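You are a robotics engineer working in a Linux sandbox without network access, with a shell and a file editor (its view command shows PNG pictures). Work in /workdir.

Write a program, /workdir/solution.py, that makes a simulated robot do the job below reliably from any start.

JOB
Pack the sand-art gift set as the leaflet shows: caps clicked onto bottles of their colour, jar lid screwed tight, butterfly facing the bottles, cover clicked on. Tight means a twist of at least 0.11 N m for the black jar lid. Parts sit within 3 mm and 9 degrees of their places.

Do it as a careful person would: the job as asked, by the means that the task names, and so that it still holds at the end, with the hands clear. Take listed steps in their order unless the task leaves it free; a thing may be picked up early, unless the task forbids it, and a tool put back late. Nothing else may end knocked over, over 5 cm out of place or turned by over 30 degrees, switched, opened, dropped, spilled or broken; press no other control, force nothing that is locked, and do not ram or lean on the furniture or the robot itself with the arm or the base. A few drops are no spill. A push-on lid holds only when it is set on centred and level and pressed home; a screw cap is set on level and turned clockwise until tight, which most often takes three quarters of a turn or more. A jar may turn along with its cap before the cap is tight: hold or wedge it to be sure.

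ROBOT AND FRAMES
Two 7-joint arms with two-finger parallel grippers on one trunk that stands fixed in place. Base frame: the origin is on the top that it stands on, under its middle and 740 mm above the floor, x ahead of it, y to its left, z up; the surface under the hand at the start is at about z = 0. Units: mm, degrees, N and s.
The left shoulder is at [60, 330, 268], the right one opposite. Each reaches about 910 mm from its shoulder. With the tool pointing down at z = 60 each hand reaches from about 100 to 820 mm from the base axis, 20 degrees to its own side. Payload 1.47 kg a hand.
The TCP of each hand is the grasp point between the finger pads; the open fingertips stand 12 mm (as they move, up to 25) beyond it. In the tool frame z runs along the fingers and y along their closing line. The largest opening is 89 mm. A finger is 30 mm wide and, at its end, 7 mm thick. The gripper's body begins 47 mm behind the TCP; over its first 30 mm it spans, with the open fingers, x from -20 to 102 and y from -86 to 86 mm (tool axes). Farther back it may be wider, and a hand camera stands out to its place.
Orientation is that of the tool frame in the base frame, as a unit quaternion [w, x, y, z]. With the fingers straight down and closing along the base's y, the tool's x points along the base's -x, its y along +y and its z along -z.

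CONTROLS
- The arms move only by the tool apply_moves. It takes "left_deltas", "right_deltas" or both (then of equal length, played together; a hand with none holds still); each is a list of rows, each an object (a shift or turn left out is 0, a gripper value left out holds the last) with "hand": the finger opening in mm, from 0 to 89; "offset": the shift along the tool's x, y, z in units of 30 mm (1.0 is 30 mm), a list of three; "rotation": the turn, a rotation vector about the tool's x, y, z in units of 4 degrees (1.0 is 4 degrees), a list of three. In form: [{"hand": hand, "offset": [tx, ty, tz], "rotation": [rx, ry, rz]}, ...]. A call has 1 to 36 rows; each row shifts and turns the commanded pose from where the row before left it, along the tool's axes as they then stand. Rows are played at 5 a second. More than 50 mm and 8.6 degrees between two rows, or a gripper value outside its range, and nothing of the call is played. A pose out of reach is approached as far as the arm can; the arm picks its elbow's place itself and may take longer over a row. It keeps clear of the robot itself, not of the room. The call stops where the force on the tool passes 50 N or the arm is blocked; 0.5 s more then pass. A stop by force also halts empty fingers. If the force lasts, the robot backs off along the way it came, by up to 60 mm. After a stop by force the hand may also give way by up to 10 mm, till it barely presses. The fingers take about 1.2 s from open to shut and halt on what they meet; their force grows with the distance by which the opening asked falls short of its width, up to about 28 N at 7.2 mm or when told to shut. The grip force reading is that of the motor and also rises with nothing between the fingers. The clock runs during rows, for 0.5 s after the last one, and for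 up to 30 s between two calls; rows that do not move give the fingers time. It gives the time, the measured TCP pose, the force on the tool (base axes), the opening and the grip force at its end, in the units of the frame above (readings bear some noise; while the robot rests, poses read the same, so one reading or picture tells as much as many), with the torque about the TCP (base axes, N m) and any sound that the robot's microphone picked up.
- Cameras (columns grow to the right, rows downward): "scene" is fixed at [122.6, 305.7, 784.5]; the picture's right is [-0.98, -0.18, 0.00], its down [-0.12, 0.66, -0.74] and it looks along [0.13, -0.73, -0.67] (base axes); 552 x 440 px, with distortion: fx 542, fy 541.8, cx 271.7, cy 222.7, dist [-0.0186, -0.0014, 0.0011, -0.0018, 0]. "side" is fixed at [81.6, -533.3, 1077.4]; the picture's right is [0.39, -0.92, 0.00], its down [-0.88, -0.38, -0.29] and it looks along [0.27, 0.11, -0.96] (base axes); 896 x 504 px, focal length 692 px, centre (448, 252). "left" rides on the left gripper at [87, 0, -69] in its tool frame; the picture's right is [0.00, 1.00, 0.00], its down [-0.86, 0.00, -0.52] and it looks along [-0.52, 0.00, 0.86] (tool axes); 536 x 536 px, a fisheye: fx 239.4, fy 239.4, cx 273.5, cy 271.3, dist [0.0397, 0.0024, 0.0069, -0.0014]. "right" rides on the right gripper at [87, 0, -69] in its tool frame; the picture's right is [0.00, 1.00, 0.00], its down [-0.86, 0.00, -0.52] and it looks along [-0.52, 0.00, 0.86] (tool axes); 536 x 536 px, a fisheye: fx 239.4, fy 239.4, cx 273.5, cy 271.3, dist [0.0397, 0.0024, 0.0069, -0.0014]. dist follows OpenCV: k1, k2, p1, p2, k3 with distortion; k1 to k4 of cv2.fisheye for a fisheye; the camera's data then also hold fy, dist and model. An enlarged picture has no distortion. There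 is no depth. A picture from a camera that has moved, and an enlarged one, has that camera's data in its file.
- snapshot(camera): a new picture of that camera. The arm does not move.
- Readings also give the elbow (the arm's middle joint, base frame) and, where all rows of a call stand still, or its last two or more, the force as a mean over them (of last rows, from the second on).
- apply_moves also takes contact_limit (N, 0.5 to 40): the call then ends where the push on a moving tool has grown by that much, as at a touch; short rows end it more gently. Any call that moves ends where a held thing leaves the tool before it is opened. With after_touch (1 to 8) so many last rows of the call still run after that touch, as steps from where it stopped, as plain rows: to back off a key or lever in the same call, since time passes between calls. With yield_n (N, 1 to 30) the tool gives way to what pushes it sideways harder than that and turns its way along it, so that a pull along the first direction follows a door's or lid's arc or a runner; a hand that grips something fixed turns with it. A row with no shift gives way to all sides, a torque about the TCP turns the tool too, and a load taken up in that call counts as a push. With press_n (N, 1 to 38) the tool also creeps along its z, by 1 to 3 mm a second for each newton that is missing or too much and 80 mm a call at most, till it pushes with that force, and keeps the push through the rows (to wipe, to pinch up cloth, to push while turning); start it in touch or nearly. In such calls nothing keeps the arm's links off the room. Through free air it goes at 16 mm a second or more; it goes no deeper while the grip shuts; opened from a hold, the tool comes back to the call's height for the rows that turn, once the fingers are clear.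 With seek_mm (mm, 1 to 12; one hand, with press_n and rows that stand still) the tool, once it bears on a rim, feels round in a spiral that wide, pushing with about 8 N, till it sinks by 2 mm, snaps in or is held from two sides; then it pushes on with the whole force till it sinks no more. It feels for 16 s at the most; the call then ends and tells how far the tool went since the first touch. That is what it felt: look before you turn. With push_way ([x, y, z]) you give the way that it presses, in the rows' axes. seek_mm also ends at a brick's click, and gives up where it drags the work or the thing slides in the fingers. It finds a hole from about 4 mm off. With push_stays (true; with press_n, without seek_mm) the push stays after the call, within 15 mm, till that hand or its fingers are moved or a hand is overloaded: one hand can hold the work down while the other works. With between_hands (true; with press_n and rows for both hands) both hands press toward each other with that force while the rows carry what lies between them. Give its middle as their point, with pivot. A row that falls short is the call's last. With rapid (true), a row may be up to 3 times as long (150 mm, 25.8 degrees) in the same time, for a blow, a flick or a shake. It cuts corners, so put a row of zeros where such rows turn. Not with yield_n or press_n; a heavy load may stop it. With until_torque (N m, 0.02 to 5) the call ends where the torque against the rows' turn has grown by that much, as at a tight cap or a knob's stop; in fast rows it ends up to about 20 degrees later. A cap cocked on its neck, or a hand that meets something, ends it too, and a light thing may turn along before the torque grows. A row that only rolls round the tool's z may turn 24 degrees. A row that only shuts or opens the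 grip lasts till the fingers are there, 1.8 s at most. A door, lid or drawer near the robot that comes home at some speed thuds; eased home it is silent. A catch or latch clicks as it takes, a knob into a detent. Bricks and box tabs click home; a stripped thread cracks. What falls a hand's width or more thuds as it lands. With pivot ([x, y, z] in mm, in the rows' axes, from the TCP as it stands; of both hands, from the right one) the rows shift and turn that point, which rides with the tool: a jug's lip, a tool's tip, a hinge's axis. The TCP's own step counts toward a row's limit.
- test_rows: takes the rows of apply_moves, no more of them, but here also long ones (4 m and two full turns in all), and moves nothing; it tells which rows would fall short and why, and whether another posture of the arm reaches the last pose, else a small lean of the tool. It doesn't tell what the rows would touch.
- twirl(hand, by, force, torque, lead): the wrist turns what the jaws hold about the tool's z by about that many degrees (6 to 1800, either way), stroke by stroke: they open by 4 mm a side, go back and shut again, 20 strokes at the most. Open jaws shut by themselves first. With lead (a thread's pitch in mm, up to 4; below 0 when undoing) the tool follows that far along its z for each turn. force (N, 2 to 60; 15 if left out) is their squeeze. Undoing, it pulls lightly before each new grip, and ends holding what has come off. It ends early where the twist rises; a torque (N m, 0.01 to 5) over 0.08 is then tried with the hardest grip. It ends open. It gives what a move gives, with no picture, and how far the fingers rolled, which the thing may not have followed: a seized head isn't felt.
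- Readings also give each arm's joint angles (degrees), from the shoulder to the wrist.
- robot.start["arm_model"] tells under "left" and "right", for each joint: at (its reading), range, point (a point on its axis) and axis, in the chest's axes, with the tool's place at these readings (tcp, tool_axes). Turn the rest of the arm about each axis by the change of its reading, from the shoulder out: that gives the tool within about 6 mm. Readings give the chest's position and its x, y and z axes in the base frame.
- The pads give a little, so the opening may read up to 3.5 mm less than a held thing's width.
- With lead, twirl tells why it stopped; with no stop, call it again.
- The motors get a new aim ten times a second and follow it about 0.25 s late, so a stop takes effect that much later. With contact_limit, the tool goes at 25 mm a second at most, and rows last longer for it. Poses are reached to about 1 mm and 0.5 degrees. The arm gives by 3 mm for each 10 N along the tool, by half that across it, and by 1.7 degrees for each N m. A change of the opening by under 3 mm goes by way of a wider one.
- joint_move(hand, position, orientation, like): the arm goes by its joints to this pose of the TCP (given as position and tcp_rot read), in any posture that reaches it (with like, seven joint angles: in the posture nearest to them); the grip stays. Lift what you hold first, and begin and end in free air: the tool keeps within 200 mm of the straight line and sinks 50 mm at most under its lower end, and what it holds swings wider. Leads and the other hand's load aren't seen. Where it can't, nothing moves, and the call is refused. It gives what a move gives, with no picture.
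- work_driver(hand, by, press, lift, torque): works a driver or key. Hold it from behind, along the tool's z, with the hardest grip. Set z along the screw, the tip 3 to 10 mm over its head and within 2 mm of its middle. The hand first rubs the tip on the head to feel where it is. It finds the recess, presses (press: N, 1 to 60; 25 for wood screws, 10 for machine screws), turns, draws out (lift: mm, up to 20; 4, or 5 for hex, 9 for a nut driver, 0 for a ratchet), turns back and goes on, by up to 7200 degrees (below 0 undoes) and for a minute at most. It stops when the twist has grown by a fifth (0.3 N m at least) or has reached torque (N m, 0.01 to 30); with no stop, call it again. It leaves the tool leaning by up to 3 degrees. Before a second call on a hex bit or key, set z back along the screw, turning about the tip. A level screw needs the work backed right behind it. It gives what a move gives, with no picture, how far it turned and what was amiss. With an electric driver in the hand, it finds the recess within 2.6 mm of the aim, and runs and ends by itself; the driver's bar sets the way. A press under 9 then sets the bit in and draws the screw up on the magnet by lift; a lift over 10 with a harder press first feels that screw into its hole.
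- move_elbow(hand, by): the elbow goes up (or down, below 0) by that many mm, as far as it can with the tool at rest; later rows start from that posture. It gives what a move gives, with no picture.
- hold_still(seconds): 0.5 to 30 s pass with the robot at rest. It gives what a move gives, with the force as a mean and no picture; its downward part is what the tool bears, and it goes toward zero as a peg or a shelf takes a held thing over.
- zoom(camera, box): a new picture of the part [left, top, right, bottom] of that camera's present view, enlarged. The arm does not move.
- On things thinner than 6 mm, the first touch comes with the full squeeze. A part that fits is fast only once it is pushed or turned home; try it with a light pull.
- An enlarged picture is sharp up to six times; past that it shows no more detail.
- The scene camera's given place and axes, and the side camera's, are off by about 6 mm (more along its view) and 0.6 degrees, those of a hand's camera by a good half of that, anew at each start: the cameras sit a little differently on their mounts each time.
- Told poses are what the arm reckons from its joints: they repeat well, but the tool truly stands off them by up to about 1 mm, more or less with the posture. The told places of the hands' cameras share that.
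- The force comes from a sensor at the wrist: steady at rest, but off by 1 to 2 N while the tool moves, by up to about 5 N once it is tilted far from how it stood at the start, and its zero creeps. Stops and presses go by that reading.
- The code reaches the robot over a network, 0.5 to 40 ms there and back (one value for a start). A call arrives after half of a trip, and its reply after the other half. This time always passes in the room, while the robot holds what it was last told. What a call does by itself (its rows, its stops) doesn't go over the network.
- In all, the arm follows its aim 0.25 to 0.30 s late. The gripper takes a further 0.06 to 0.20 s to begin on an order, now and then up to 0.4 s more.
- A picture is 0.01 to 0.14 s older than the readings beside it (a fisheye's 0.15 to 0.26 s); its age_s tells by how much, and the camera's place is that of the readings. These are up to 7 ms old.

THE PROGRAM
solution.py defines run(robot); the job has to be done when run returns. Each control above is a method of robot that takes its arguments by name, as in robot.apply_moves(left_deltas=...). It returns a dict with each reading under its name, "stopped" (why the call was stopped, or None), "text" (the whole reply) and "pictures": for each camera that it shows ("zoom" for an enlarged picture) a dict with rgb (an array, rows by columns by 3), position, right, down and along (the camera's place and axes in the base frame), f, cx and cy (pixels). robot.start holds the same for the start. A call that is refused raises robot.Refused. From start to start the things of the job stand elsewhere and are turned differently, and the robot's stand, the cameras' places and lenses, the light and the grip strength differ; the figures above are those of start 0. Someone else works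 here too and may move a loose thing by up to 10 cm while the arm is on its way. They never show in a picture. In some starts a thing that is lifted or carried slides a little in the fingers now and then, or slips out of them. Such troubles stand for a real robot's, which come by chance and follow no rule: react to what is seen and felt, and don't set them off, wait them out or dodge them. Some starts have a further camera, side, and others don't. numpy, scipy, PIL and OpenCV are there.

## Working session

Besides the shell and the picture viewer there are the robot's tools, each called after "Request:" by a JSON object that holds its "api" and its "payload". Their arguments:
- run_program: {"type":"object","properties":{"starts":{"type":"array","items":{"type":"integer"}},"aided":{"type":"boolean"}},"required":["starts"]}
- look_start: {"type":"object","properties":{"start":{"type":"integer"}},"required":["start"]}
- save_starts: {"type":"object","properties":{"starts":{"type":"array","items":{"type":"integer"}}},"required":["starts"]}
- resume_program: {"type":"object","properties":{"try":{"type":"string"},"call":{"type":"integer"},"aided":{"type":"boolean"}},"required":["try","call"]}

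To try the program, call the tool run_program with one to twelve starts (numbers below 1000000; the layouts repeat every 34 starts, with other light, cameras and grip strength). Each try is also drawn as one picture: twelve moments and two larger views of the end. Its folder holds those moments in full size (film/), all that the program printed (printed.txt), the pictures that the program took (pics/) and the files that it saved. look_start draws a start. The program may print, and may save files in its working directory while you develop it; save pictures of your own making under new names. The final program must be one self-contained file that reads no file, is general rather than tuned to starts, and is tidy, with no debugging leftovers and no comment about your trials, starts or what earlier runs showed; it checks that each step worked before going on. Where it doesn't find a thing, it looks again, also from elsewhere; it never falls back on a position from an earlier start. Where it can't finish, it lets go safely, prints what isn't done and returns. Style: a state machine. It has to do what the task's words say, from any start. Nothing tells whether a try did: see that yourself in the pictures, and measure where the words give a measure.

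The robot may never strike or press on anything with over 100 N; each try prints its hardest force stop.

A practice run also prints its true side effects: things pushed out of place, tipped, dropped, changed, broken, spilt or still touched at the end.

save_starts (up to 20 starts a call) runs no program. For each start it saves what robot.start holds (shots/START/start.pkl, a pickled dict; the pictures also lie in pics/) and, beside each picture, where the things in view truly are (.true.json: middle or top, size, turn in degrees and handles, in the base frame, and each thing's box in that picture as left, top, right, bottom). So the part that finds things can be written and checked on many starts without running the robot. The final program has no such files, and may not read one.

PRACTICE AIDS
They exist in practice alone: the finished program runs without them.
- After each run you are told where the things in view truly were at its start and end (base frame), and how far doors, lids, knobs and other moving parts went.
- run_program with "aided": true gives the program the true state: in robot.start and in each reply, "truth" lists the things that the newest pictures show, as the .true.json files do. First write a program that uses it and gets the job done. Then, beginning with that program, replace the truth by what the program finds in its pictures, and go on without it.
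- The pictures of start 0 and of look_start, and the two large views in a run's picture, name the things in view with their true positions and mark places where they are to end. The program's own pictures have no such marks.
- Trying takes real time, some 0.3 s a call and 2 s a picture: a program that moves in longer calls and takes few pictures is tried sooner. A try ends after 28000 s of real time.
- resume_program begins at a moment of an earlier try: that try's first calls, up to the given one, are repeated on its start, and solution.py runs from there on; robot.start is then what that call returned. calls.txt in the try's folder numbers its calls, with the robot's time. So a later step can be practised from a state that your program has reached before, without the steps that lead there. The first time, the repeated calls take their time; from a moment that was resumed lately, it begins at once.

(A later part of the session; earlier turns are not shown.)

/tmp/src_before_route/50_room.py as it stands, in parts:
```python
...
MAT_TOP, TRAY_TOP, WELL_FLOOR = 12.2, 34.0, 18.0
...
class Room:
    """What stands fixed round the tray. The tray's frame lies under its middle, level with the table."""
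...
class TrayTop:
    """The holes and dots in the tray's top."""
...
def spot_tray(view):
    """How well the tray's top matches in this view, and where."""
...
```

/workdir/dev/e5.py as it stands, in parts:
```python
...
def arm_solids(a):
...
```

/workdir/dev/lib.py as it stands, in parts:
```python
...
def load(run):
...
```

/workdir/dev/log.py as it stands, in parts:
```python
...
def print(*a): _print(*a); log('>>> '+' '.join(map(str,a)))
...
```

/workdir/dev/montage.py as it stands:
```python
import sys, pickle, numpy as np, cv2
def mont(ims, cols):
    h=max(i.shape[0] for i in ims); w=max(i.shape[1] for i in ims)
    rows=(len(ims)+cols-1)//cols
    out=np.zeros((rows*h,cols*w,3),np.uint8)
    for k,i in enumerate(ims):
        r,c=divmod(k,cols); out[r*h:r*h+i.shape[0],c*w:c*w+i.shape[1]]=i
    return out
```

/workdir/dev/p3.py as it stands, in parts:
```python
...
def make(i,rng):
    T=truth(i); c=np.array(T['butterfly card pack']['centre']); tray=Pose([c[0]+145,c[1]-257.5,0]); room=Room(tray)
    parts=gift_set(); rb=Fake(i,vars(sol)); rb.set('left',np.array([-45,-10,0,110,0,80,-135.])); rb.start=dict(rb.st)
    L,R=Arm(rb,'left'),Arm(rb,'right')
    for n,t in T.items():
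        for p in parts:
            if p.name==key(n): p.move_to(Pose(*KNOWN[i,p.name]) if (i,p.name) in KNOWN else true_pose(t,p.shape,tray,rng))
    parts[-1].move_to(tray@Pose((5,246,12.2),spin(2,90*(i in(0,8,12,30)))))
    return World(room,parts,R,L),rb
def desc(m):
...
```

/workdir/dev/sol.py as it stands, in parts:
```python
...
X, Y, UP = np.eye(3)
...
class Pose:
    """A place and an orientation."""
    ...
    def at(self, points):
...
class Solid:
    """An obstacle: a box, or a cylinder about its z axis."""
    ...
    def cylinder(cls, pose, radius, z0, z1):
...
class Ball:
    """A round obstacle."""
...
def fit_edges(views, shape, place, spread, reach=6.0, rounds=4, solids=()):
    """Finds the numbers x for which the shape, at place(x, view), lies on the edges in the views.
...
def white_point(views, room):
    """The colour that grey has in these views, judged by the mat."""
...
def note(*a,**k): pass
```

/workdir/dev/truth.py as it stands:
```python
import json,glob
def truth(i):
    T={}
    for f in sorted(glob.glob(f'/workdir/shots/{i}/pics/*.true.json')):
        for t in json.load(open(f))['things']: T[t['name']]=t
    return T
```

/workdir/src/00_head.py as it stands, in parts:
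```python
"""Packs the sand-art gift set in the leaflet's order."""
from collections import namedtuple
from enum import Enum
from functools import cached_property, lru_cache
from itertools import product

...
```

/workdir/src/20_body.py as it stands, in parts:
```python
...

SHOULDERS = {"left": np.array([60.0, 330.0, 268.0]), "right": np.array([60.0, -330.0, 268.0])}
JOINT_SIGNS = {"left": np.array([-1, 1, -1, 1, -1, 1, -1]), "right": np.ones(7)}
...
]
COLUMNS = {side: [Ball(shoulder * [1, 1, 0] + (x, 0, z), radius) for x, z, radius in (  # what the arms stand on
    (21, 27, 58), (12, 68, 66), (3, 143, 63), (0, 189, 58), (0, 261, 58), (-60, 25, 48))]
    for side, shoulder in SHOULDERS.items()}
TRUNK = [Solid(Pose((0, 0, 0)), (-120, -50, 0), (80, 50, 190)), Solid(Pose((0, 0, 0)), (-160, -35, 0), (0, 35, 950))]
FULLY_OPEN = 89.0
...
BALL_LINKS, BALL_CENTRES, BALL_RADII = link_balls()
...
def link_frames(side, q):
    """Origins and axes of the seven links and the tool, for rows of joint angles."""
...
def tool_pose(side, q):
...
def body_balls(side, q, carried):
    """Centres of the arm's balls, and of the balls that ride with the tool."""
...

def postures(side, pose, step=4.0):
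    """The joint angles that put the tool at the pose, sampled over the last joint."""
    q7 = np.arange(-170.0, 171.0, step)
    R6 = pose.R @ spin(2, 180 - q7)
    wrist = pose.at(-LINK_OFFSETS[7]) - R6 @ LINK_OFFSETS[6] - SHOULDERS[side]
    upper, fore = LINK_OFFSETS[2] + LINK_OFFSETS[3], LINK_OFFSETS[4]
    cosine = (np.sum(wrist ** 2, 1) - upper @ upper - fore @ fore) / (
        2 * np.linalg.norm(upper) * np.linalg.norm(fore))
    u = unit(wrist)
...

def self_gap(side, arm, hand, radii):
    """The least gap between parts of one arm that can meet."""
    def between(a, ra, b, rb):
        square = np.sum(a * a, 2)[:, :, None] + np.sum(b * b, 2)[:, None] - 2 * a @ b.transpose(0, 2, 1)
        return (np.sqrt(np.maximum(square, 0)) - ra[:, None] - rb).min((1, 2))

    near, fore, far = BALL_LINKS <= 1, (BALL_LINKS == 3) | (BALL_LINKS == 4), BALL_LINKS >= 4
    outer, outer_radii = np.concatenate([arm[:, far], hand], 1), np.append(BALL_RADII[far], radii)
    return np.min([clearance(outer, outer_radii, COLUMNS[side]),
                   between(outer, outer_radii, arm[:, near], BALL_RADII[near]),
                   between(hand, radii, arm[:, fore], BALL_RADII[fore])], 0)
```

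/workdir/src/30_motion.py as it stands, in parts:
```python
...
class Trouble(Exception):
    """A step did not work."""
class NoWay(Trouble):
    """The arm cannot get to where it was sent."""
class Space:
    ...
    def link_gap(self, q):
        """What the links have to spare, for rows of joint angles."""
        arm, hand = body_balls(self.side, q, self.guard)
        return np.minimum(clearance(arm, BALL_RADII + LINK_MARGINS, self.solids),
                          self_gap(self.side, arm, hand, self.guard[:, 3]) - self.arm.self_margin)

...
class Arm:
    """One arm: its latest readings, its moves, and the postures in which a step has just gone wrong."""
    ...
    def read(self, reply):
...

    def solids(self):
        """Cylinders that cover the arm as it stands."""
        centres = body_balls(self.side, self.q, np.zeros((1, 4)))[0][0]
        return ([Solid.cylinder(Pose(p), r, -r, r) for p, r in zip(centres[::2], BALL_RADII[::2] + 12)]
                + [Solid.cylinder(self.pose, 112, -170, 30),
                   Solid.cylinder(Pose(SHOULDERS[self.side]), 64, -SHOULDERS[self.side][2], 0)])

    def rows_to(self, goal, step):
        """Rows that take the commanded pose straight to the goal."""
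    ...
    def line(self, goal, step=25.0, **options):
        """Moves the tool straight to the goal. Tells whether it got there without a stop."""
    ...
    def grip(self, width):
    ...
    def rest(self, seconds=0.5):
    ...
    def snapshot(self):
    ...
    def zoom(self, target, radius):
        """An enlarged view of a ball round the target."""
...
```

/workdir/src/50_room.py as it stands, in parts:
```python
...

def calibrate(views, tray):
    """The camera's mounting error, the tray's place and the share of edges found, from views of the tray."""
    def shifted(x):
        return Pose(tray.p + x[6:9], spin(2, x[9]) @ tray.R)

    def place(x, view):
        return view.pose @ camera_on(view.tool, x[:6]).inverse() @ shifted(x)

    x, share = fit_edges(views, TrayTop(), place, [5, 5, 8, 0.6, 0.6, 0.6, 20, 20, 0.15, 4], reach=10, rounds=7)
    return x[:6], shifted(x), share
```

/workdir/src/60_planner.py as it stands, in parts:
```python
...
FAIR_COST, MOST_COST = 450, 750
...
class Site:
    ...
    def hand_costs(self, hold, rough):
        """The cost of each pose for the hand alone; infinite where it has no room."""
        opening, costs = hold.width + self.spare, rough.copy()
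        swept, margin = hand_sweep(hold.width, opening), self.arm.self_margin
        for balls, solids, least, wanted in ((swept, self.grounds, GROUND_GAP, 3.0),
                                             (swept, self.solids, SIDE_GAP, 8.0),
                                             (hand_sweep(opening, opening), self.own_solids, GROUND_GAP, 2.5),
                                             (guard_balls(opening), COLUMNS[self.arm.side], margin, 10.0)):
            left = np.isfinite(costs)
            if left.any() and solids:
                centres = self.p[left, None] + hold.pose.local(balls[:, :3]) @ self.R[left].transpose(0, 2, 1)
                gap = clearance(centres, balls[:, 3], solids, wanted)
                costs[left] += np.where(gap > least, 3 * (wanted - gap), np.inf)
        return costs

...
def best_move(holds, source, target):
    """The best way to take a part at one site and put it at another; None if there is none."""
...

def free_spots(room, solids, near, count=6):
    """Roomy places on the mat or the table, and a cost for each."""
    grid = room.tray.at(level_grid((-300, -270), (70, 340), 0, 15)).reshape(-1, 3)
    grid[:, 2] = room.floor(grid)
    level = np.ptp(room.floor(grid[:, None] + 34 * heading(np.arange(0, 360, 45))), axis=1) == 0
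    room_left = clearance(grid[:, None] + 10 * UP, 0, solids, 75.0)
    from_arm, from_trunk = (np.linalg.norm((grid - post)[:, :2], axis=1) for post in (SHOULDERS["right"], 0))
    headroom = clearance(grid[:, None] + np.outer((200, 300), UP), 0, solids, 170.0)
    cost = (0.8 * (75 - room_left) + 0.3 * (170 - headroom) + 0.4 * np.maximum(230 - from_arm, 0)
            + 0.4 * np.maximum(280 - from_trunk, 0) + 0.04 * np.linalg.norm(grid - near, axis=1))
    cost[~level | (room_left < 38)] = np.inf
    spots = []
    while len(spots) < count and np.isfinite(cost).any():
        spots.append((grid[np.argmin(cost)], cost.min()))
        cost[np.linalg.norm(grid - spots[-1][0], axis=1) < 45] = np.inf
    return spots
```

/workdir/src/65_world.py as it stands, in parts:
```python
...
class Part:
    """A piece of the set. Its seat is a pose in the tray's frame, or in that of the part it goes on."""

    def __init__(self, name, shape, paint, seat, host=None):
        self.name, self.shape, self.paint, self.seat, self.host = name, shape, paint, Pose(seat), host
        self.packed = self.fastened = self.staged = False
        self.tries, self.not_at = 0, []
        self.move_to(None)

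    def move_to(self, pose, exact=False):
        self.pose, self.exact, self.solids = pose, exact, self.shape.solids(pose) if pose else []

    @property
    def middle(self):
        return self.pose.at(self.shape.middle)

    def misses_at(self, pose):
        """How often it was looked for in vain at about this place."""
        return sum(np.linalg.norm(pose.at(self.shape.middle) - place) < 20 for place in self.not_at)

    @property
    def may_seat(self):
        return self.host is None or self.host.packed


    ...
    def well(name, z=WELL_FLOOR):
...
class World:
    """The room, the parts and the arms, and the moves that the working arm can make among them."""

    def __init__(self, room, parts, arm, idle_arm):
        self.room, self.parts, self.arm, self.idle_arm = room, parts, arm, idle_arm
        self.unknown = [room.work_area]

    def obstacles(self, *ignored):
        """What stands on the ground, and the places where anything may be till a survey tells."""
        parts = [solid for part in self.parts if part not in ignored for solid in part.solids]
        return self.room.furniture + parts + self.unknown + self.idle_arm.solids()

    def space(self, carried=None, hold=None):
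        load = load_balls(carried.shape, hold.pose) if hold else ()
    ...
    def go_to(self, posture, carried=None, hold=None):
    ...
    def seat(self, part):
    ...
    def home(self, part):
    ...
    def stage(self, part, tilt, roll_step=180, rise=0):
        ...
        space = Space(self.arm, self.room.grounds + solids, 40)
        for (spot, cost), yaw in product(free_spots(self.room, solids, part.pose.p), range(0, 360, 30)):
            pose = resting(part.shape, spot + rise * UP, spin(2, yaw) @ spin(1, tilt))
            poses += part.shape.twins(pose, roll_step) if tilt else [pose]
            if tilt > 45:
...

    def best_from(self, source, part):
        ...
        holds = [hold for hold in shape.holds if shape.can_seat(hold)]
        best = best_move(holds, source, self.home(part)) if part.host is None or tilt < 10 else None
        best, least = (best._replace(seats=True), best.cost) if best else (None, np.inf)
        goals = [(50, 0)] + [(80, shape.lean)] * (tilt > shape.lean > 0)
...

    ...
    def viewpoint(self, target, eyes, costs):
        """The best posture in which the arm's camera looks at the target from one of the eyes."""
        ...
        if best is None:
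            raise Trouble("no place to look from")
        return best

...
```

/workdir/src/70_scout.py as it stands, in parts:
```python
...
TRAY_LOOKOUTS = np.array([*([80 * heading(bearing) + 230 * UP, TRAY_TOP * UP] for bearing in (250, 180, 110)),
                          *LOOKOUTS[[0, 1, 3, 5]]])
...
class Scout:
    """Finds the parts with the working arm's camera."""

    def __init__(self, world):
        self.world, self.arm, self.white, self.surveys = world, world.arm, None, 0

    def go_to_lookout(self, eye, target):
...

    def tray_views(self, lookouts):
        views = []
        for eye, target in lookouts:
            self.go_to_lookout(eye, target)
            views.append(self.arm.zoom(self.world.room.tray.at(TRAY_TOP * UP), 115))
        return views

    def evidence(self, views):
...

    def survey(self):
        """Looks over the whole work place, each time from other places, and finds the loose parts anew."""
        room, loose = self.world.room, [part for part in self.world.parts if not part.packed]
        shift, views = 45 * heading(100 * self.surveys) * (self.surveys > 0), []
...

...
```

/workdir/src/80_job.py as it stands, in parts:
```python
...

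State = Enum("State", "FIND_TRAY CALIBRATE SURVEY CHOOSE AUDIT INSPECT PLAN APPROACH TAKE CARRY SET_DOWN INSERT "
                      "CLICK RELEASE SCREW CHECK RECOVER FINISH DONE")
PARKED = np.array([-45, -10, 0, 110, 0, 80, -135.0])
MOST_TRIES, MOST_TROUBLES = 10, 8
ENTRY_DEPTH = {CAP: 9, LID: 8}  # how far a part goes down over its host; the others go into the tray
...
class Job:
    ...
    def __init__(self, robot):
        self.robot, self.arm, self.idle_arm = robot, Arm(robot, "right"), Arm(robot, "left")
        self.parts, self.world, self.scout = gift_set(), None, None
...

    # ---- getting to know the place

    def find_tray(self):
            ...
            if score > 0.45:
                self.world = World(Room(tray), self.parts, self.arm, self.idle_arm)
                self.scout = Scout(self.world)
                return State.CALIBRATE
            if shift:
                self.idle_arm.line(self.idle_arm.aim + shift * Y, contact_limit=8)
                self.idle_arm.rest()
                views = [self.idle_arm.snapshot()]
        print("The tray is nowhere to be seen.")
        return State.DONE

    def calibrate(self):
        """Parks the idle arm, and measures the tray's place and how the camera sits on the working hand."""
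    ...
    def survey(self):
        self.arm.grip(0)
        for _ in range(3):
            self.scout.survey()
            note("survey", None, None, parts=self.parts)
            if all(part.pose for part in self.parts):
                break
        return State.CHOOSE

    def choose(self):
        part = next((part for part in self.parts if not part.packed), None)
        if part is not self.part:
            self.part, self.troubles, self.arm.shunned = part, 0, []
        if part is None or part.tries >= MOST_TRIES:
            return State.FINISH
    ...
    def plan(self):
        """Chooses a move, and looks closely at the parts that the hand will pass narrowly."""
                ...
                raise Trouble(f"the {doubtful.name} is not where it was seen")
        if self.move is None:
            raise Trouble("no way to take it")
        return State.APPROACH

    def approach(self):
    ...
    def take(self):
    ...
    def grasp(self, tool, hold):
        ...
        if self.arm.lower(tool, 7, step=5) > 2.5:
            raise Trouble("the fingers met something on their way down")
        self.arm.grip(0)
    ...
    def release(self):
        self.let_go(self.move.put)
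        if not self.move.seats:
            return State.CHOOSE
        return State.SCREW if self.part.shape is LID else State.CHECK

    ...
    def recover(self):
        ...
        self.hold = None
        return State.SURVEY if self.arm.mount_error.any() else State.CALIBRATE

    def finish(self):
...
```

Request:
{"api": "run_program", "payload": {"starts": [354], "aided": true}}

```text
start 354: the program ran to its end; ended at 109 s after 76 calls; force stops 0; side effects: none; picture: runs/045_start354/film.png
truly, at the start (base frame, mm): red sand bottle middle [358.0, -390.0, 39.0], turned 83.0 degrees; yellow sand bottle middle [398.0, -449.0, 39.0], turned 12.0 degrees; green sand bottle middle [124.0, -516.0, 27.0], turned 108.0 degrees; blue sand bottle middle [124.0, -460.0, 14.0], turned -93.0 degrees; pink sand bottle middle [263.0, -376.0, 39.0], turned 175.0 degrees; glitter jar middle [213.0, -310.0, 33.0], turned 136.0 degrees; orange funnel middle [148.0, -133.0, 22.0], turned -137.0 degrees; stick tube middle [263.0, 104.0, 46.0], turned -9.0 degrees; teal brush middle [221.0, -225.0, 47.0], turned -90.0 degrees; butterfly card pack middle [221.0, 45.0, 51.0], turned -90.0 degrees; red nozzle cap middle [399.0, -385.0, 25.0], turned 7.0 degrees; yellow nozzle cap middle [205.0, -117.0, 25.0], turned 96.0 degrees; green nozzle cap middle [247.0, -177.0, 25.0], turned 38.0 degrees; blue nozzle cap middle [140.0, -274.0, 13.0], turned -70.0 degrees; pink nozzle cap middle [398.0, -524.0, 25.0], turned 8.0 degrees; black jar lid middle [281.0, -500.0, 18.0], turned -90.0 degrees
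truly, at the end (base frame, mm): red sand bottle middle [358.0, -390.0, 39.0], turned 83.0 degrees; yellow sand bottle middle [398.0, -449.0, 39.0], turned 12.0 degrees; green sand bottle middle [124.0, -516.0, 27.0], turned 108.0 degrees; blue sand bottle middle [124.0, -460.0, 14.0], turned -93.0 degrees; pink sand bottle middle [263.0, -376.0, 39.0], turned 175.0 degrees; glitter jar middle [213.0, -310.0, 33.0], turned 136.0 degrees; orange funnel middle [148.0, -133.0, 22.0], turned -137.0 degrees; stick tube middle [263.0, 104.0, 46.0], turned -9.0 degrees; teal brush middle [221.0, -225.0, 47.0], turned -90.0 degrees; butterfly card pack middle [221.0, 45.0, 51.0], turned -90.0 degrees; red nozzle cap middle [399.0, -385.0, 25.0], turned 7.0 degrees; yellow nozzle cap middle [205.0, -117.0, 25.0], turned 96.0 degrees; green nozzle cap middle [247.0, -177.0, 25.0], turned 38.0 degrees; blue nozzle cap middle [140.0, -274.0, 13.0], turned -70.0 degrees; pink nozzle cap middle [398.0, -524.0, 25.0], turned 8.0 degrees; black jar lid middle [281.0, -500.0, 18.0], turned -90.0 degrees
: 105.9 / left_position: [363.1, 631.9, 335.1] / left_tcp_rot: [0.0, -0.706, 0.708, -0.001] / left_contact_force: [0.3, -0.1, -0.1] / left_torque: [0.03, 0.05, 0.0] / left_gripper_width: 88.7 / left_grip_force: 0.0 / left_joint angles: [-42.0, -9.9, -2.7, 110.0, -0.3, 80.0, -134.8] / left_elbow: [59.0, 333.1, 565.9] / right_position: [147.5, -265.2, 74.8] / right_tcp_rot: [0.038, 0.901, 0.424, -0.077] / right_contact_force: [-0.1, 0.0, 0.2] / right_torque: [-0.01, -0.02, 0.0] / right_gripper_width: 16.0 / right_grip_
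short 34.047559094730275
7 {'contact_limit': 7} 106.7 [ 147.5 -265.2   74.8] [ 103.9  -22.6  -50.3  164.6  155.9  -43.2 -153.5] [0.1 0.  0.1] | None | time_s: 106.7 / left_position: [363.1, 631.9, 335.1] / left_tcp_rot: [0.0, -0.706, 0.708, -0.001] / left_contact_force: [-0.2, 0.0, -0.3] / left_torque: [0.01, -0.02, 0.0] / left_gripper_width: 88.7 / left_grip_force: 0.0 / left_joint angles: [-42.0, -9.9, -2.7, 110.0, -0.3, 80.0, -134.8] / left_elbow: [59.0, 333.1, 565.9] / right_position: [147.5, -265.2, 74.8] / right_tcp_rot: [0.038, 0.901, 0.424, -0.077] / right_contact_force: [0.1, 0.0, 0.1] / right_torque: [0.01, 0.02, -0.01] / right_gripper_width: 16.0 / right_grip_
short 34.047559094730275
1 {} 107.8 [ 147.5 -265.2   74.8] [ 103.9  -22.6  -50.3  164.6  155.9  -43.1 -153.5] [0.1 0.2 0.1] | None | time_s: 107.8 / left_position: [363.1, 631.9, 335.1] / left_tcp_rot: [0.0, -0.706, 0.708, -0.001] / left_contact_force: [0.0, -0.2, -0.3] / left_mean force: [0.02, -0.21, -0.2] / left_torque: [0.04, 0.0, 0.0] / left_gripper_width: 88.7 / left_grip_force: 0.0 / left_joint angles: [-42.0, -9.9, -2.7, 110.0, -0.3, 80.0, -134.8] / left_elbow: [59.0, 333.1, 565.9] / right_position: [147.5, -265.2, 74.8] / right_tcp_rot: [0.038, 0.901, 0.424, -0.077] / right_contact_force: [0.1, 0.2, 0.1] / right_mean force: [0.03, 0.09, 0.17]
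1 {} 108.6 [ 148.2 -264.1   81.1] [ 104.9  -24.9  -51.   164.2  155.   -45.4 -152.5] [0.1 0.3 0.2] | None | time_s: 108.6 / left_position: [363.1, 631.9, 335.1] / left_tcp_rot: [0.0, -0.706, 0.708, -0.001] / left_contact_force: [0.3, -0.3, -0.3] / left_torque: [0.05, 0.03, 0.01] / left_gripper_width: 88.7 / left_grip_force: 0.1 / left_joint angles: [-42.0, -9.9, -2.7, 110.0, -0.3, 80.0, -134.8] / left_elbow: [59.0, 333.1, 565.9] / right_position: [148.2, -264.1, 81.1] / right_tcp_rot: [0.035, 0.901, 0.426, -0.08] / right_contact_force: [0.1, 0.3, 0.2] / right_torque: [-0.04, 0.01, -0.01] / right_gripper_width: 0.0 / right_grip_f
```

```bash
cd /workdir && cp dev/final_v1.py solution.py; cut -c1-170 runs/045_start354/printed.txt; grep -n "out of reach\|!!" runs/045_start354/log.txt | cut -c1-300; tail -12 runs/045_start354/log.txt | cut -c1-250; grep -rn "out of reach" runs/0[34]*/log.txt | head -3 | cut -c1-400
```

```text
goal [ 147.72 -264.61   40.75] [  92.91  -19.68  -42.29  163.45  161.47  -43.13 -162.  ] [  98.5  -21.8  -45.9  163.9  158.6  -43.9 -157.2] [-0.1  0.2  0.2]
1 {'contact_limit': 10} 102.8 [ 147.8 -264.2   77.1] [ 102.   -22.   -48.9  164.2  157.1  -43.3 -155.2] [0.2 0.1 0.2] | None | time_s: 102.8 / left_position: [363.1, 631.
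1 {} 103.6 [ 147.5 -265.1   75.8] [ 103.8  -22.9  -50.2  164.6  155.9  -43.5 -153.5] [0.1 0.1 0.2] | None | time_s: 103.6 / left_position: [363.1, 631.9, 335.1] / left_tc
8 {'contact_limit': 7} 104.4 [ 147.6 -265.    74.8] [ 104.   -22.6  -50.3  164.6  155.9  -43.1 -153.5] [0.2 0.  0. ] | None | time_s: 104.4 / left_position: [363.1, 631.9
short 34.047559094730275
7 {'contact_limit': 7} 105.1 [ 147.5 -265.2   74.8] [ 103.9  -22.7  -50.3  164.6  155.9  -43.2 -153.5] [0.1 0.  0.1] | None | time_s: 105.1 / left_position: [363.1, 631.9
short 34.047559094730275
7 {'contact_limit': 7} 105.9 [ 147.5 -265.2   74.8] [ 103.9  -22.7  -50.3  164.6  155.9  -43.2 -153.5] [-0.1  0.   0.2] | None | time_s: 105.9 / left_position: [363.1, 63
short 34.047559094730275
7 {'contact_limit': 7} 106.7 [ 147.5 -265.2   74.8] [ 103.9  -22.6  -50.3  164.6  155.9  -43.2 -153.5] [0.1 0.  0.1] | None | time_s: 106.7 / left_position: [363.1, 631.9
short 34.047559094730275
1 {} 107.8 [ 147.5 -265.2   74.8] [ 103.9  -22.6  -50.3  164.6  155.9  -43.1 -153.5] [0.1 0.2 0.1] | None | time_s: 107.8 / left_position: [363.1, 631.9, 335.1] / left_tc
1 {} 108.6 [ 148.2 -264.1   81.1] [ 104.9  -24.9  -51.   164.2  155.   -45.4 -152.5] [0.1 0.3 0.2] | None | time_s: 108.6 / left_position: [363.1, 631.9, 335.1] / left_tc
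    jar [-154.  -97.   33.] err[-0.7 -0.2  0.4] tilt 0/0
    lid [ -85. -288.   18.] err[-0.2 -1.   0.4] tilt 180/0
    funnel [-218.   80.   22.] err[-0.1 -0.6  0.2] tilt 0/0
    tube [-103.  318.   46.] err[0.1 0.7 0.4] tilt 0/0
    brush [-145.  -13.   47.] err[-0.5 -0.8  0.4] tilt 0/0
    card [-145.  258.   51.] err[-0.1 -0.3 -0.1] tilt 0/0
    cover [  5. 246. 106.]
  inspect blue cap err[ 0.2 -0.1  0.1] tilt 0/0 edges=0.96 paint=0.89
  settled blue cap err[ 0.1 -0.1 -0.2] tilt 0/0 
  plan blue cap move=c636 h143 w6 p10 t10/10 r459/7 lift40/40 open16 stage0[ -60. -210.   12.] doubtful=None
  refit blue cap err[-0.1 -0.  -0.2] tilt 0/0 edges=0.97 paint=0.90 shift=[-0.19  0.01  0.  ]
  gone shares={'blue bottle': 0.96, 'pink bottle': 0.93, 'yellow cap': 0.0, 'green cap': 0.81, 'jar': 0.77, 'funnel': 0.67, 'brush': 0.65}
```

```bash
cd /workdir/dev && cat fake.py | head -60; cat lib.py | head -30; python3 - <<'E'
import pickle,numpy as np
from truth import truth
for i in range(34):
    s=pickle.load(open(f'/workdir/shots/{i}/start.pkl','rb')); c=truth(i)['butterfly card pack']['centre']
    print(i,c[0]+145,c[1]-257.5,np.round(s['right_joint angles']),np.round(s['right_position']),np.round(s['left_position']))
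E
```

```text
"""kinematic stand-in for dry runs"""
import pickle,numpy as np,sys
sys.path.insert(0,'/workdir/dev')
from truth import truth
class Fake:
    class Refused(Exception): pass
    def __init__(s,i,M):
        s.M=M; s.start=pickle.load(open(f'/workdir/shots/{i}/start.pkl','rb')); s.start['truth']=list(truth(i).values()); s.st=dict(s.start); s.n=0
    def set(s,side,q):
        P=s.M['tool_pose'](side,q); s.st[side+'_joint angles']=list(q); s.st[side+'_position']=list(P.p); s.st[side+'_tcp_rot']=list(np.roll(s.M['Rotation'].from_matrix(P.R).as_quat(),1))
    def joint_move(s,hand,position,orientation,like): s.n+=1; s.set(hand,like); return dict(s.st)
    def hold_still(s,seconds): return dict(s.st)
    def apply_moves(s,**k):
        for side in('left','right'):
            for r in k.get(side+'_deltas',[]):
                if 'hand' in r: s.st[side+'_gripper_width']=r['hand']
                q=s.st[side+'_joint angles']; P=s.M['tool_pose'](side,q)@s.M['Pose'](np.array(r.get('offset',[0,0,0]))*30,s.M['turn'](np.array(r.get('rotation',[0,0,0]))*4.))
                s.set(side,s.M['follow'](side,q,P,1)[0])
        return dict(s.st)
    def snapshot(s,camera): return dict(s.st,pictures={camera:{}})
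    def zoom(s,camera,box): return dict(s.st,pictures={'zoom':{}})
import sys,pickle; sys.path.insert(0,'/workdir/dev')
from sol import *
from montage import mont
np.set_printoptions(precision=2,suppress=True,linewidth=160)
def load(run):
    D=pickle.load(open(f'/workdir/runs/{run}/saved.pkl','rb'))
    for s in D['shots']:
        s['v']=View(s['pic'],s['p'],s['width'],np.zeros(6)); s['T']={t['name']:t for t in (s['truth'] or [])}
    vs=[s['v'] for s in D['shots'] if s['tag']=='tray']; e,tray,_=calibrate(vs,spot_tray(vs[0])[1])
    e,tray,_=calibrate(vs+[s['v'] for s in D['shots'] if s['tag']=='survey' and s['v'].bend is not None],tray)
    for s in D['shots']: s['v'].pose=camera_on(s['v'].tool,e)
    D['e'],D['pose']=e,tray
    return D
def shape_of(n):
    c=n.split()[0]
    return BOTTLE if 'bottle' in n else CAP if 'cap' in n else LID if 'lid' in n else JAR if 'jar' in n else FUNNEL if 'funnel' in n else TUBE if 'tube' in n else BRUSH
def draw(v,shape,pose,im=None,solids=(),r=16):
    im=v.rgb[:,:,::-1].astype(np.uint8).copy() if im is None else im
    pts=pose.at(shape.edges(pose.local(v.pose.p))[0])
    for u in v.project(pts[v.sees(pts,solids)]): cv2.circle(im,tuple((u*16).round().astype(int)),r,(255,255,0),-1,cv2.LINE_AA,4)
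    return im
def plane(v,o,ex,ey,u0,u1,v0,v1,res,step=5,gain=1.):
    U,V=np.meshgrid(np.arange(u0,u1,1/res),np.arange(v1,v0,-1/res))
    im=np.clip(v.colours(v.project(o+U[...,None]*ex+V[...,None]*ey))[:,:,::-1]*gain,0,255).astype(np.uint8).copy()
    for u in range(int(np.ceil(u0/step))*step,int(u1),step):
        c=int(round((u-u0)*res))
        if u%(2*step)==0: cv2.putText(im,str(u),(c-8,10),0,.35,(255,255,0),1)
        for w in range(int(np.ceil(v0/step))*step,int(v1),step):
            r=int(round((v1-w)*res)); cv2.drawMarker(im,(c,r),(255,255,0),cv2.MARKER_CROSS,3,1)
    for w in range(int(np.ceil(v0/step))*step,int(v1),step):
0 416.0 -412.5 [-81. -36.  -5. 131.  -3.  85.  95.] [  66. -624.  337.] [462. -20. 323.]
1 416.0 -312.5 [-54. -20.  16. 119.   6.  81. 140.] [ 371. -545.  335.] [385. -74. 308.]
2 416.0 -312.5 [-65. -23.  35. 120.  13.  79. 146.] [ 417. -478.  318.] [388. -53. 282.]
3 416.0 -162.5 [-56. -39.  36. 131.  22.  83. 151.] [ 385. -370.  307.] [521.  26. 334.]
4 416.0 -212.5 [-49. -54.  20. 148.  16.  85. 141.] [ 280. -409.  275.] [462. -20. 257.]
5 416.0 -212.5 [-68. -64.  32. 136.  29. 101. 134.] [ 300. -353.  325.] [462. -32. 314.]
6 416.0 -212.5 [-57. -64.  25. 147.  22.  94. 137.] [ 267. -378.  290.] [462. -19. 259.]
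7 416.0 -412.5 [-82. -36.  -4. 128.  -3.  88.  94.] [  66. -624.  353.] [463.  -6. 304.]
8 416.0 -212.5 [-54. -42.  24. 129.  15.  90. 144.] [ 335. -416.  348.] [514. -13. 257.]
9 416.0 -162.5 [-68. -64.  32. 137.  29. 101. 135.] [ 299. -352.  324.] [463.  -1. 277.]
10 416.0 -212.5 [-56. -33.  30. 120.  16.  89. 149.] [ 383. -414.  362.] [390. -34. 310.]
11 416.0 -212.5 [-61. -33.  34. 119.  17.  90. 148.] [ 394. -413.  361.] [455. -82. 295.]
12 416.0 -312.5 [-54. -45.  28. 128.  19.  94. 147.] [ 342. -376.  356.] [462. -24. 326.]
13 416.0 -312.5 [-60. -25.  22. 123.   9.  80. 138.] [ 365. -527.  323.] [458. -67. 232.]
14 366.0 -212.5 [-64. -28.  36. 119.  16.  84. 148.] [ 415. -437.  338.] [390. -36. 305.]
15 416.0 -312.5 [-63. -23.  30. 122.  11.  78. 143.] [ 400. -501.  312.] [386. -64. 348.]
16 416.0 -212.5 [-60. -53.  27. 135.  21.  95. 138.] [ 304. -391.  335.] [390. -32. 291.]
17 416.0 -212.5 [-58. -64.  24. 146.  22.  95. 135.] [ 262. -381.  294.] [463.  -3. 284.]
18 416.0 -212.5 [-58. -59.  25. 136.  22. 100. 139.] [ 280. -368.  341.] [454. -90. 297.]
19 416.0 -212.5 [-60. -33.  36. 129.  19.  79. 148.] [ 399. -412.  297.] [386. -68. 349.]
20 416.0 -312.5 [-58. -45.  27. 146.  20.  76. 137.] [ 319. -440.  252.] [459. -61. 254.]
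21 416.0 -412.5 [-87. -35.  -1. 126.  -1.  89.  92.] [  67. -623.  361.] [462. -14. 272.]
22 416.0 -312.5 [-58. -24.  22. 123.   9.  79. 141.] [ 377. -518.  318.] [388. -56. 329.]
23 416.0 -412.5 [-82. -36.  -4. 129.  -3.  87.  94.] [  66. -624.  348.] [463. -12. 323.]
24 416.0 -262.5 [-57. -33.  19. 123.  10.  88. 139.] [ 338. -488.  362.] [463.  -2. 337.]
25 416.0 -412.5 [-86. -36.  -2. 130.  -1.  86.  92.] [  67. -624.  345.] [495.  -1. 290.]
26 416.0 -262.5 [-52. -32.  24. 130.  12.  79. 146.] [ 371. -452.  307.] [528. -18. 267.]
27 416.0 -212.5 [-58. -62.  24. 142.  22.  97. 136.] [ 268. -377.  314.] [462. -15. 342.]
28 416.0 -212.5 [-55. -35.  23. 123.  13.  90. 145.] [ 354. -442.  362.] [384. -74. 359.]
29 416.0 -212.5 [-61. -61.  27. 138.  24. 100. 137.] [ 282. -367.  332.] [387. -59. 294.]
30 416.0 -162.5 [-57. -60.  26. 140.  22.  97. 140.] [ 283. -366.  320.] [384. -71. 346.]
31 416.0 -312.5 [-52. -39.  26. 127.  16.  89. 148.] [ 358. -402.  348.] [463.  -5. 321.]
32 416.0 -212.5 [-56. -39.  26. 124.  16.  91. 146.] [ 354. -410.  362.] [389. -46. 304.]
33 416.0 -212.5 [-58. -60.  25. 137.  22.  99. 138.] [ 278. -370.  336.] [387. -62. 319.]
```

```bash
cd /workdir && cp -r src src_v1 && python3 - <<'E'
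def rep(f,a,b):
    s=open(f).read(); assert s.count(a)==1,(f,a,s.count(a)); open(f,'w').write(s.replace(a,b))
rep('src/00_head.py','from collections import namedtuple\n','from collections import namedtuple\nfrom contextlib import suppress\nfrom copy import copy\n')
rep('src/00_head.py','''"""Packs the sand-art gift set in the leaflet's order."""''','''"""Packs the sand-art gift set in the leaflet's order.

The right arm does the work. The left one helps by fetching a part that the right one cannot take well.
"""''')
B='src/20_body.py'
rep(B,'''SHOULDERS = {"left"''','''WORKER, HELPER = "right", "left"
PARKED = {"left": np.array([-45, -10, 0, 110, 0, 80, -135.0]), "right": np.array([70, 15, -75, 75, 0, 80, 0.0])}
SHOULDERS = {"left"''')
rep(B,'''COLUMNS = {side: [Ball(shoulder * [1, 1, 0] + (x, 0, z), radius) for x, z, radius in (  # what the arms stand on
    (21, 27, 58), (12, 68, 66), (3, 143, 63), (0, 189, 58), (0, 261, 58), (-60, 25, 48))]
    for side, shoulder in SHOULDERS.items()}
''','''COLUMNS = [Ball(shoulder * [1, 1, 0] + (x, 0, z), radius) for shoulder in SHOULDERS.values()  # what the arms stand on
           for x, z, radius in ((21, 27, 58), (12, 68, 66), (3, 143, 63), (0, 189, 58), (0, 261, 58), (-60, 25, 48))]
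''')
rep(B,'def self_gap(side, arm, hand, radii):','def self_gap(arm, hand, radii):')
rep(B,'COLUMNS[side]','COLUMNS')
rep(B,'''def postures(side''','''def arm_solids(side, q):
    """Cylinders that cover an arm in this posture."""
    centres = body_balls(side, q, np.zeros((1, 4)))[0][0]
    return ([Solid.cylinder(Pose(p), r, -r, r) for p, r in zip(centres[::2], BALL_RADII[::2] + 12)]
            + [Solid.cylinder(tool_pose(side, q), 112, -170, 30),
               Solid.cylinder(Pose(SHOULDERS[side]), 64, -SHOULDERS[side][2], 0)])


def postures(side''')
M='src/30_motion.py'
rep(M,'self_gap(self.side, arm','self_gap(arm')
rep(M,'''    def solids(self):
        """Cylinders that cover the arm as it stands."""
        centres = body_balls(self.side, self.q, np.zeros((1, 4)))[0][0]
        return ([Solid.cylinder(Pose(p), r, -r, r) for p, r in zip(centres[::2], BALL_RADII[::2] + 12)]
                + [Solid.cylinder(self.pose, 112, -170, 30),
                   Solid.cylinder(Pose(SHOULDERS[self.side]), 64, -SHOULDERS[self.side][2], 0)])

''','')
R='src/50_room.py'
rep(R,'''def calibrate(views, tray):
    """The camera's mounting error, the tray's place and the share of edges found, from views of the tray."""
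''','''def fit_mount(views, tray, doubt, solids):
    """The camera's mounting error, the tray's place and the share of edges found, from views of the tray.

    The tray is taken to be within doubt of where it is given, and the solids may hide parts of it.
    """
''')
rep(R,'''    x, share = fit_edges(views, TrayTop(), place, [5, 5, 8, 0.6, 0.6, 0.6, 20, 20, 0.15, 4], reach=10, rounds=7)
''','''    spread = [5, 5, 8, 0.6, 0.6, 0.6, doubt, doubt, 0.15, doubt / 5]
    x, share = fit_edges(views, TrayTop(), place, spread, reach=10, rounds=7, solids=solids)
''')
P='src/60_planner.py'
rep(P,'COLUMNS[self.arm.side]','COLUMNS')
rep(P,'''def free_spots(room, solids, near, count=6):
    """Roomy places on the mat or the table, and a cost for each."""''','''def free_spots(room, solids, near, side, count=6):
    """Roomy places on the mat or the table that this arm and the worker reach, and a cost for each."""''')
rep(P,'''    from_arm, from_trunk = (np.linalg.norm((grid - post)[:, :2], axis=1) for post in (SHOULDERS["right"], 0))
''','''    reach, from_arm, from_trunk = (np.linalg.norm((grid - post)[:, :2], axis=1)
                                   for post in (SHOULDERS[side], SHOULDERS[WORKER], 0))
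''')
rep(P,'''            + 0.4 * np.maximum(280 - from_trunk, 0) + 0.04 * np.linalg.norm(grid - near, axis=1))
''','''            + 0.4 * np.maximum(280 - from_trunk, 0) + 0.6 * np.maximum(reach - 660, 0)
            + 0.04 * np.linalg.norm(grid - near, axis=1))
''')
W='src/65_world.py'
rep(W,'''    """The room, the parts and the arms, and the moves that the working arm can make among them."""

    def __init__(self, room, parts, arm, idle_arm):
        self.room, self.parts, self.arm, self.idle_arm = room, parts, arm, idle_arm
        self.unknown = [room.work_area]
''','''    """The room, the parts and the idle arm, and the moves that the other arm can make among them."""

    def __init__(self, room, parts, arm, idle_solids):
        self.room, self.parts, self.arm, self.idle_solids = room, parts, arm, idle_solids
        self.unknown = [room.work_area]

    def for_other(self, arm, posture):
        """The same world for the other arm, with this one standing in that posture."""
        world = copy(self)
        world.arm, world.idle_solids = arm, arm_solids(self.arm.side, posture)
        return world
''')
rep(W,'self.idle_arm.solids()','self.idle_solids')
rep(W,'''        for (spot, cost), yaw in product(free_spots(self.room, solids, part.pose.p), range(0, 360, 30)):
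''','''        for (spot, cost), yaw in product(free_spots(self.room, solids, part.pose.p, self.arm.side), range(0, 360, 30)):
''')
rep(W,'''        best = best_move(holds, source, self.home(part)) if part.host is None or tilt < 10 else None
''','''        direct = self.arm.side == WORKER and (part.host is None or tilt < 10)
        best = best_move(holds, source, self.home(part)) if direct else None
''')
rep(W,'raise Trouble("no place to look from")','raise NoWay("no place to look from")')
rep(W,'''        for _ in range(3):
            try:
                self.go_to(self.viewpoint(target, eyes, costs))
                return self.arm.rest()
            except NoWay:
                self.arm.shunned.append(self.arm.goal)
        raise Trouble("no way to a place to look from")
''','''        for _ in range(3):
            posture = self.viewpoint(target, eyes, costs)
            with suppress(NoWay):
                self.go_to(posture)
                return self.arm.rest()
            self.arm.shunned.append(posture)
        raise NoWay("no way to a place to look from")
''')
S='src/70_scout.py'
rep(S,'''    """Finds the parts with the working arm's camera."""

    def __init__(self, world):
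        self.world, self.arm, self.white, self.surveys = world, world.arm, None, 0
''','''    """Finds the parts with the camera of the arm that is at work."""

    def __init__(self, world):
        self.world, self.white, self.surveys = world, None, 0

    @property
    def arm(self):
        return self.world.arm
''')
rep(S,'''        views = []
        for eye, target in lookouts:
            self.go_to_lookout(eye, target)
            views.append(self.arm.zoom(self.world.room.tray.at(TRAY_TOP * UP), 115))
        return views
''','''        """Views of the tray from those of the lookouts that the arm gets to."""
        views = []
        for eye, target in lookouts:
            with suppress(NoWay):
                self.go_to_lookout(eye, target)
                views.append(self.arm.zoom(self.world.room.tray.at(TRAY_TOP * UP), 115))
        if len(views) < 2:
            raise Trouble("no way to look at the tray")
        return views

    def calibrate(self, tray_known):
        """Measures how the camera sits on the hand and how it shows colours; also the tray's place, if not known."""
        views = self.tray_views(TRAY_LOOKOUTS)
        tray, doubt = (self.world.room.tray, 1) if tray_known else (spot_tray(views[1])[1], 20)
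        solids = [solid for part in self.world.parts for solid in part.solids]
        mount_error, tray, share = fit_mount(views, tray, doubt, solids)
        note("calibrated", None, tray, share=share, error=mount_error)
        if share < 0.4:
            raise Trouble("the tray's holes do not show clearly")
        self.arm.mount_error = mount_error
        self.world.room = self.world.room if tray_known else Room(tray)
        self.white = white_point([self.arm.snapshot()], self.world.room)
''')
J='src/80_job.py'
rep(J,'''State = Enum("State", "FIND_TRAY CALIBRATE SURVEY CHOOSE AUDIT INSPECT PLAN APPROACH TAKE CARRY SET_DOWN INSERT "
                      "CLICK RELEASE SCREW CHECK RECOVER FINISH DONE")
PARKED = np.array([-45, -10, 0, 110, 0, 80, -135.0])
''','''State = Enum("State", "FIND_TRAY CHANGE_HANDS CALIBRATE SURVEY CHOOSE AUDIT INSPECT PLAN APPROACH TAKE CARRY "
                      "SET_DOWN INSERT CLICK RELEASE SCREW CHECK RECOVER FINISH DONE")
''')
rep(J,'''robot, Arm(robot, "right"), Arm(robot, "left")''','''robot, Arm(robot, HELPER), Arm(robot, WORKER)''')
rep(J,'''    # ---- getting to know the place
''','''    @property
    def helping(self):
        return self.arm.side == HELPER

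    # ---- getting to know the place
''')
rep(J,'''                self.world = World(Room(tray), self.parts, self.arm, self.idle_arm)
                self.scout = Scout(self.world)
                return State.CALIBRATE
            if shift:
                self.idle_arm.line(self.idle_arm.aim + shift * Y, contact_limit=8)
                self.idle_arm.rest()
                views = [self.idle_arm.snapshot()]
''','''                self.world = World(Room(tray), self.parts, self.arm, arm_solids(WORKER, self.idle_arm.q))
                self.scout = Scout(self.world)
                return State.CHANGE_HANDS
            if shift:
                self.arm.line(self.arm.aim + shift * Y, contact_limit=8)
                self.arm.rest()
                views = [self.arm.snapshot()]
''')
s=open(J).read(); a=s.index('    def calibrate(self):'); b=s.index('    def survey(self):')
s=s[:a]+'''    def change_hands(self):
        """Parks the arm that has been at work, and goes on with the other."""
        self.world.go_to(PARKED[self.arm.side])
        self.world = self.scout.world = self.world.for_other(self.idle_arm, self.arm.q)
        self.arm, self.idle_arm = self.idle_arm, self.arm
        return State.CALIBRATE

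    def calibrate(self):
        self.arm.grip(0)
        if self.helping or not self.arm.mount_error.any():
            self.scout.calibrate(tray_known=self.helping)
        return State.PLAN if self.helping else State.SURVEY

'''+s[b:]; open(J,'w').write(s)
rep(J,'''    def survey(self):
        self.arm.grip(0)
''','''    def survey(self):
''')
rep(J,'''            self.part, self.troubles, self.arm.shunned = part, 0, []
''','''            self.part, self.troubles, self.arm.shunned, self.idle_arm.shunned = part, 0, [], []
''')
rep(J,'''        if self.move is None:
            raise Trouble("no way to take it")
        return State.APPROACH
''','''        cost = self.move.cost if self.move else np.inf
        if cost >= FAIR_COST and not self.helping:
            fetch = self.world.for_other(self.idle_arm, PARKED[WORKER]).plan(self.part)
            note("fetch", self.part, None, move=fetch)
            if fetch and fetch.cost < cost:
                return State.CHANGE_HANDS
        if self.move is None:
            raise Trouble("no way to take it")
        return State.APPROACH
''')
rep(J,'''        if not self.move.seats:
            return State.CHOOSE
''','''        if not self.move.seats:
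            return State.CHANGE_HANDS if self.helping else State.CHOOSE
''')
rep(J,'''        return State.SURVEY if self.arm.mount_error.any() else State.CALIBRATE
''','''        return State.CHANGE_HANDS if self.helping else State.CALIBRATE
''')
rep(J,'''            raise Trouble("the fingers met something on their way down")''','''            raise Trouble("the fingers did not get down to it")''')
rep('dev/p3.py','World(room,parts,R,L)','World(room,parts,R,arm_solids("left",L.q))')
E
python3 dev/build.py && cd dev && cat > t40.py <<'E'
from p3 import *
def trial(i,name,xy,parks):
    rng=np.random.default_rng(i); W,rb=make(i,rng); W.unknown=[]; L=Arm(rb,'left')
    for p in W.parts:
        if p.name==name: break
        p.move_to(W.seat(p)); p.packed=True
    if xy: p.move_to(Pose([*xy,0]))
    t=time.time(); m=W.plan(p); print(i,name,p.middle.round(),'right:',desc(m) if m else None,round(time.time()-t,1))
    for park in parks:
        t=time.time(); H=W.for_other(L,np.array(park,float)); m=H.plan(p)
        print('    left',park,(desc(m),m.take.posture.round(),m.put.part.p.round(),L.self_margin) if m else None,round(time.time()-t,1),flush=True)
if __name__=='__main__':
    parks=[(70,15,-75,75,0,80,0),(0,-15,0,80,0,80,0)]
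    for q in parks: print(link_frames('right',np.array(q,float))[0][0].round()[[2,4,7]].tolist(), tool_pose('right',np.array(q,float)).axis)
    trial(14,'blue cap',None,parks); trial(9,'pink cap',None,parks[:1]); trial(24,'lid',(120,-250),parks); trial(24,'lid',(155,-330),parks); trial(24,'lid',(60,-230),parks)
E
time python3 t40.py
```

```text
[[86.0, -259.0, 551.0], [461.0, -254.0, 685.0], [616.0, -317.0, 488.0]] [ 0.34 -0.26 -0.9 ]
[[-16.0, -330.0, 551.0], [313.0, -330.0, 780.0], [516.0, -330.0, 621.0]] [ 0.57  0.   -0.82]
14 blue cap [ 140. -274.   12.] right: c635 h151 w6 p10 t10/10 r456/7 6.7
    left (70, 15, -75, 75, 0, 80, 0) ('c308 h151 w6 p10 t10/10 r76/45', array([ 58.,  32.,  25., 104., -10.,  39., 146.]), array([ 276., -392.,   12.]), 5.0) 1.6
    left (0, -15, 0, 80, 0, 80, 0) ('c311 h151 w6 p10 t10/10 r79/45', array([63., 37., 19., 93., -1., 51., 94.]), array([ 276., -392.,   12.]), 5.0) 1.6
9 pink cap [ 188. -481.   12.] right: c548 h141 w6 p20 t20/20 r381/7 3.8
    left (70, 15, -75, 75, 0, 80, 0) None 4.8
24 lid [ 120. -250.    6.] right: c328 h28 w40 p50 t50/50 r221/24 0.9
    left (70, 15, -75, 75, 0, 80, 0) ('c174 h33 w40 p10 t10/10 r76/23', array([ 58.,  31.,  25., 108.,  -7.,  38., 130.]), array([ 161., -202.,    0.]), 5.0) 0.5
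    left (0, -15, 0, 80, 0, 80, 0) ('c401 h28 w40 p50 t50/50 r250/47', array([  52.,   28.,   28.,  121.,   98.,   22., -138.]), array([ 161., -218.,    0.]), 5.0) 0.4
24 lid [ 155. -330.    6.] right: c217 h102 w40 p30 t30/30 r60/8 4.1
    left (70, 15, -75, 75, 0, 80, 0) ('c168 h37 w40 p15 t15/15 r82/22', array([63., 55., 22., 64., -3., 67., 78.]), array([ 161., -202.,    0.]), 5.0) 1.2
    left (0, -15, 0, 80, 0, 80, 0) ('c177 h37 w40 p15 t15/15 r82/17', array([63., 55., 22., 64., -3., 67., 78.]), array([161., -52.,   0.]), 5.0) 1.3
24 lid [  60. -230.    6.] right: c182 h27 w40 p30 t30/30 r118/9 0.9
    left (70, 15, -75, 75, 0, 80, 0) ('c274 h20 w40 p20 t20/20 r206/22', array([  49.,   29.,   41.,  121.,  -57.,   26., -122.]), array([ 161., -202.,    0.]), 5.0) 0.7
    left (0, -15, 0, 80, 0, 80, 0) ('c444 h78 w40 p45 t45/45 r270/37', array([   5.,   74.,   71.,  127., -105.,   22.,   22.]), array([ 281., -338.,   12.]), 5.0) 2.9
real	0m31.749s
user	0m37.803s
sys	0m0.440s
```

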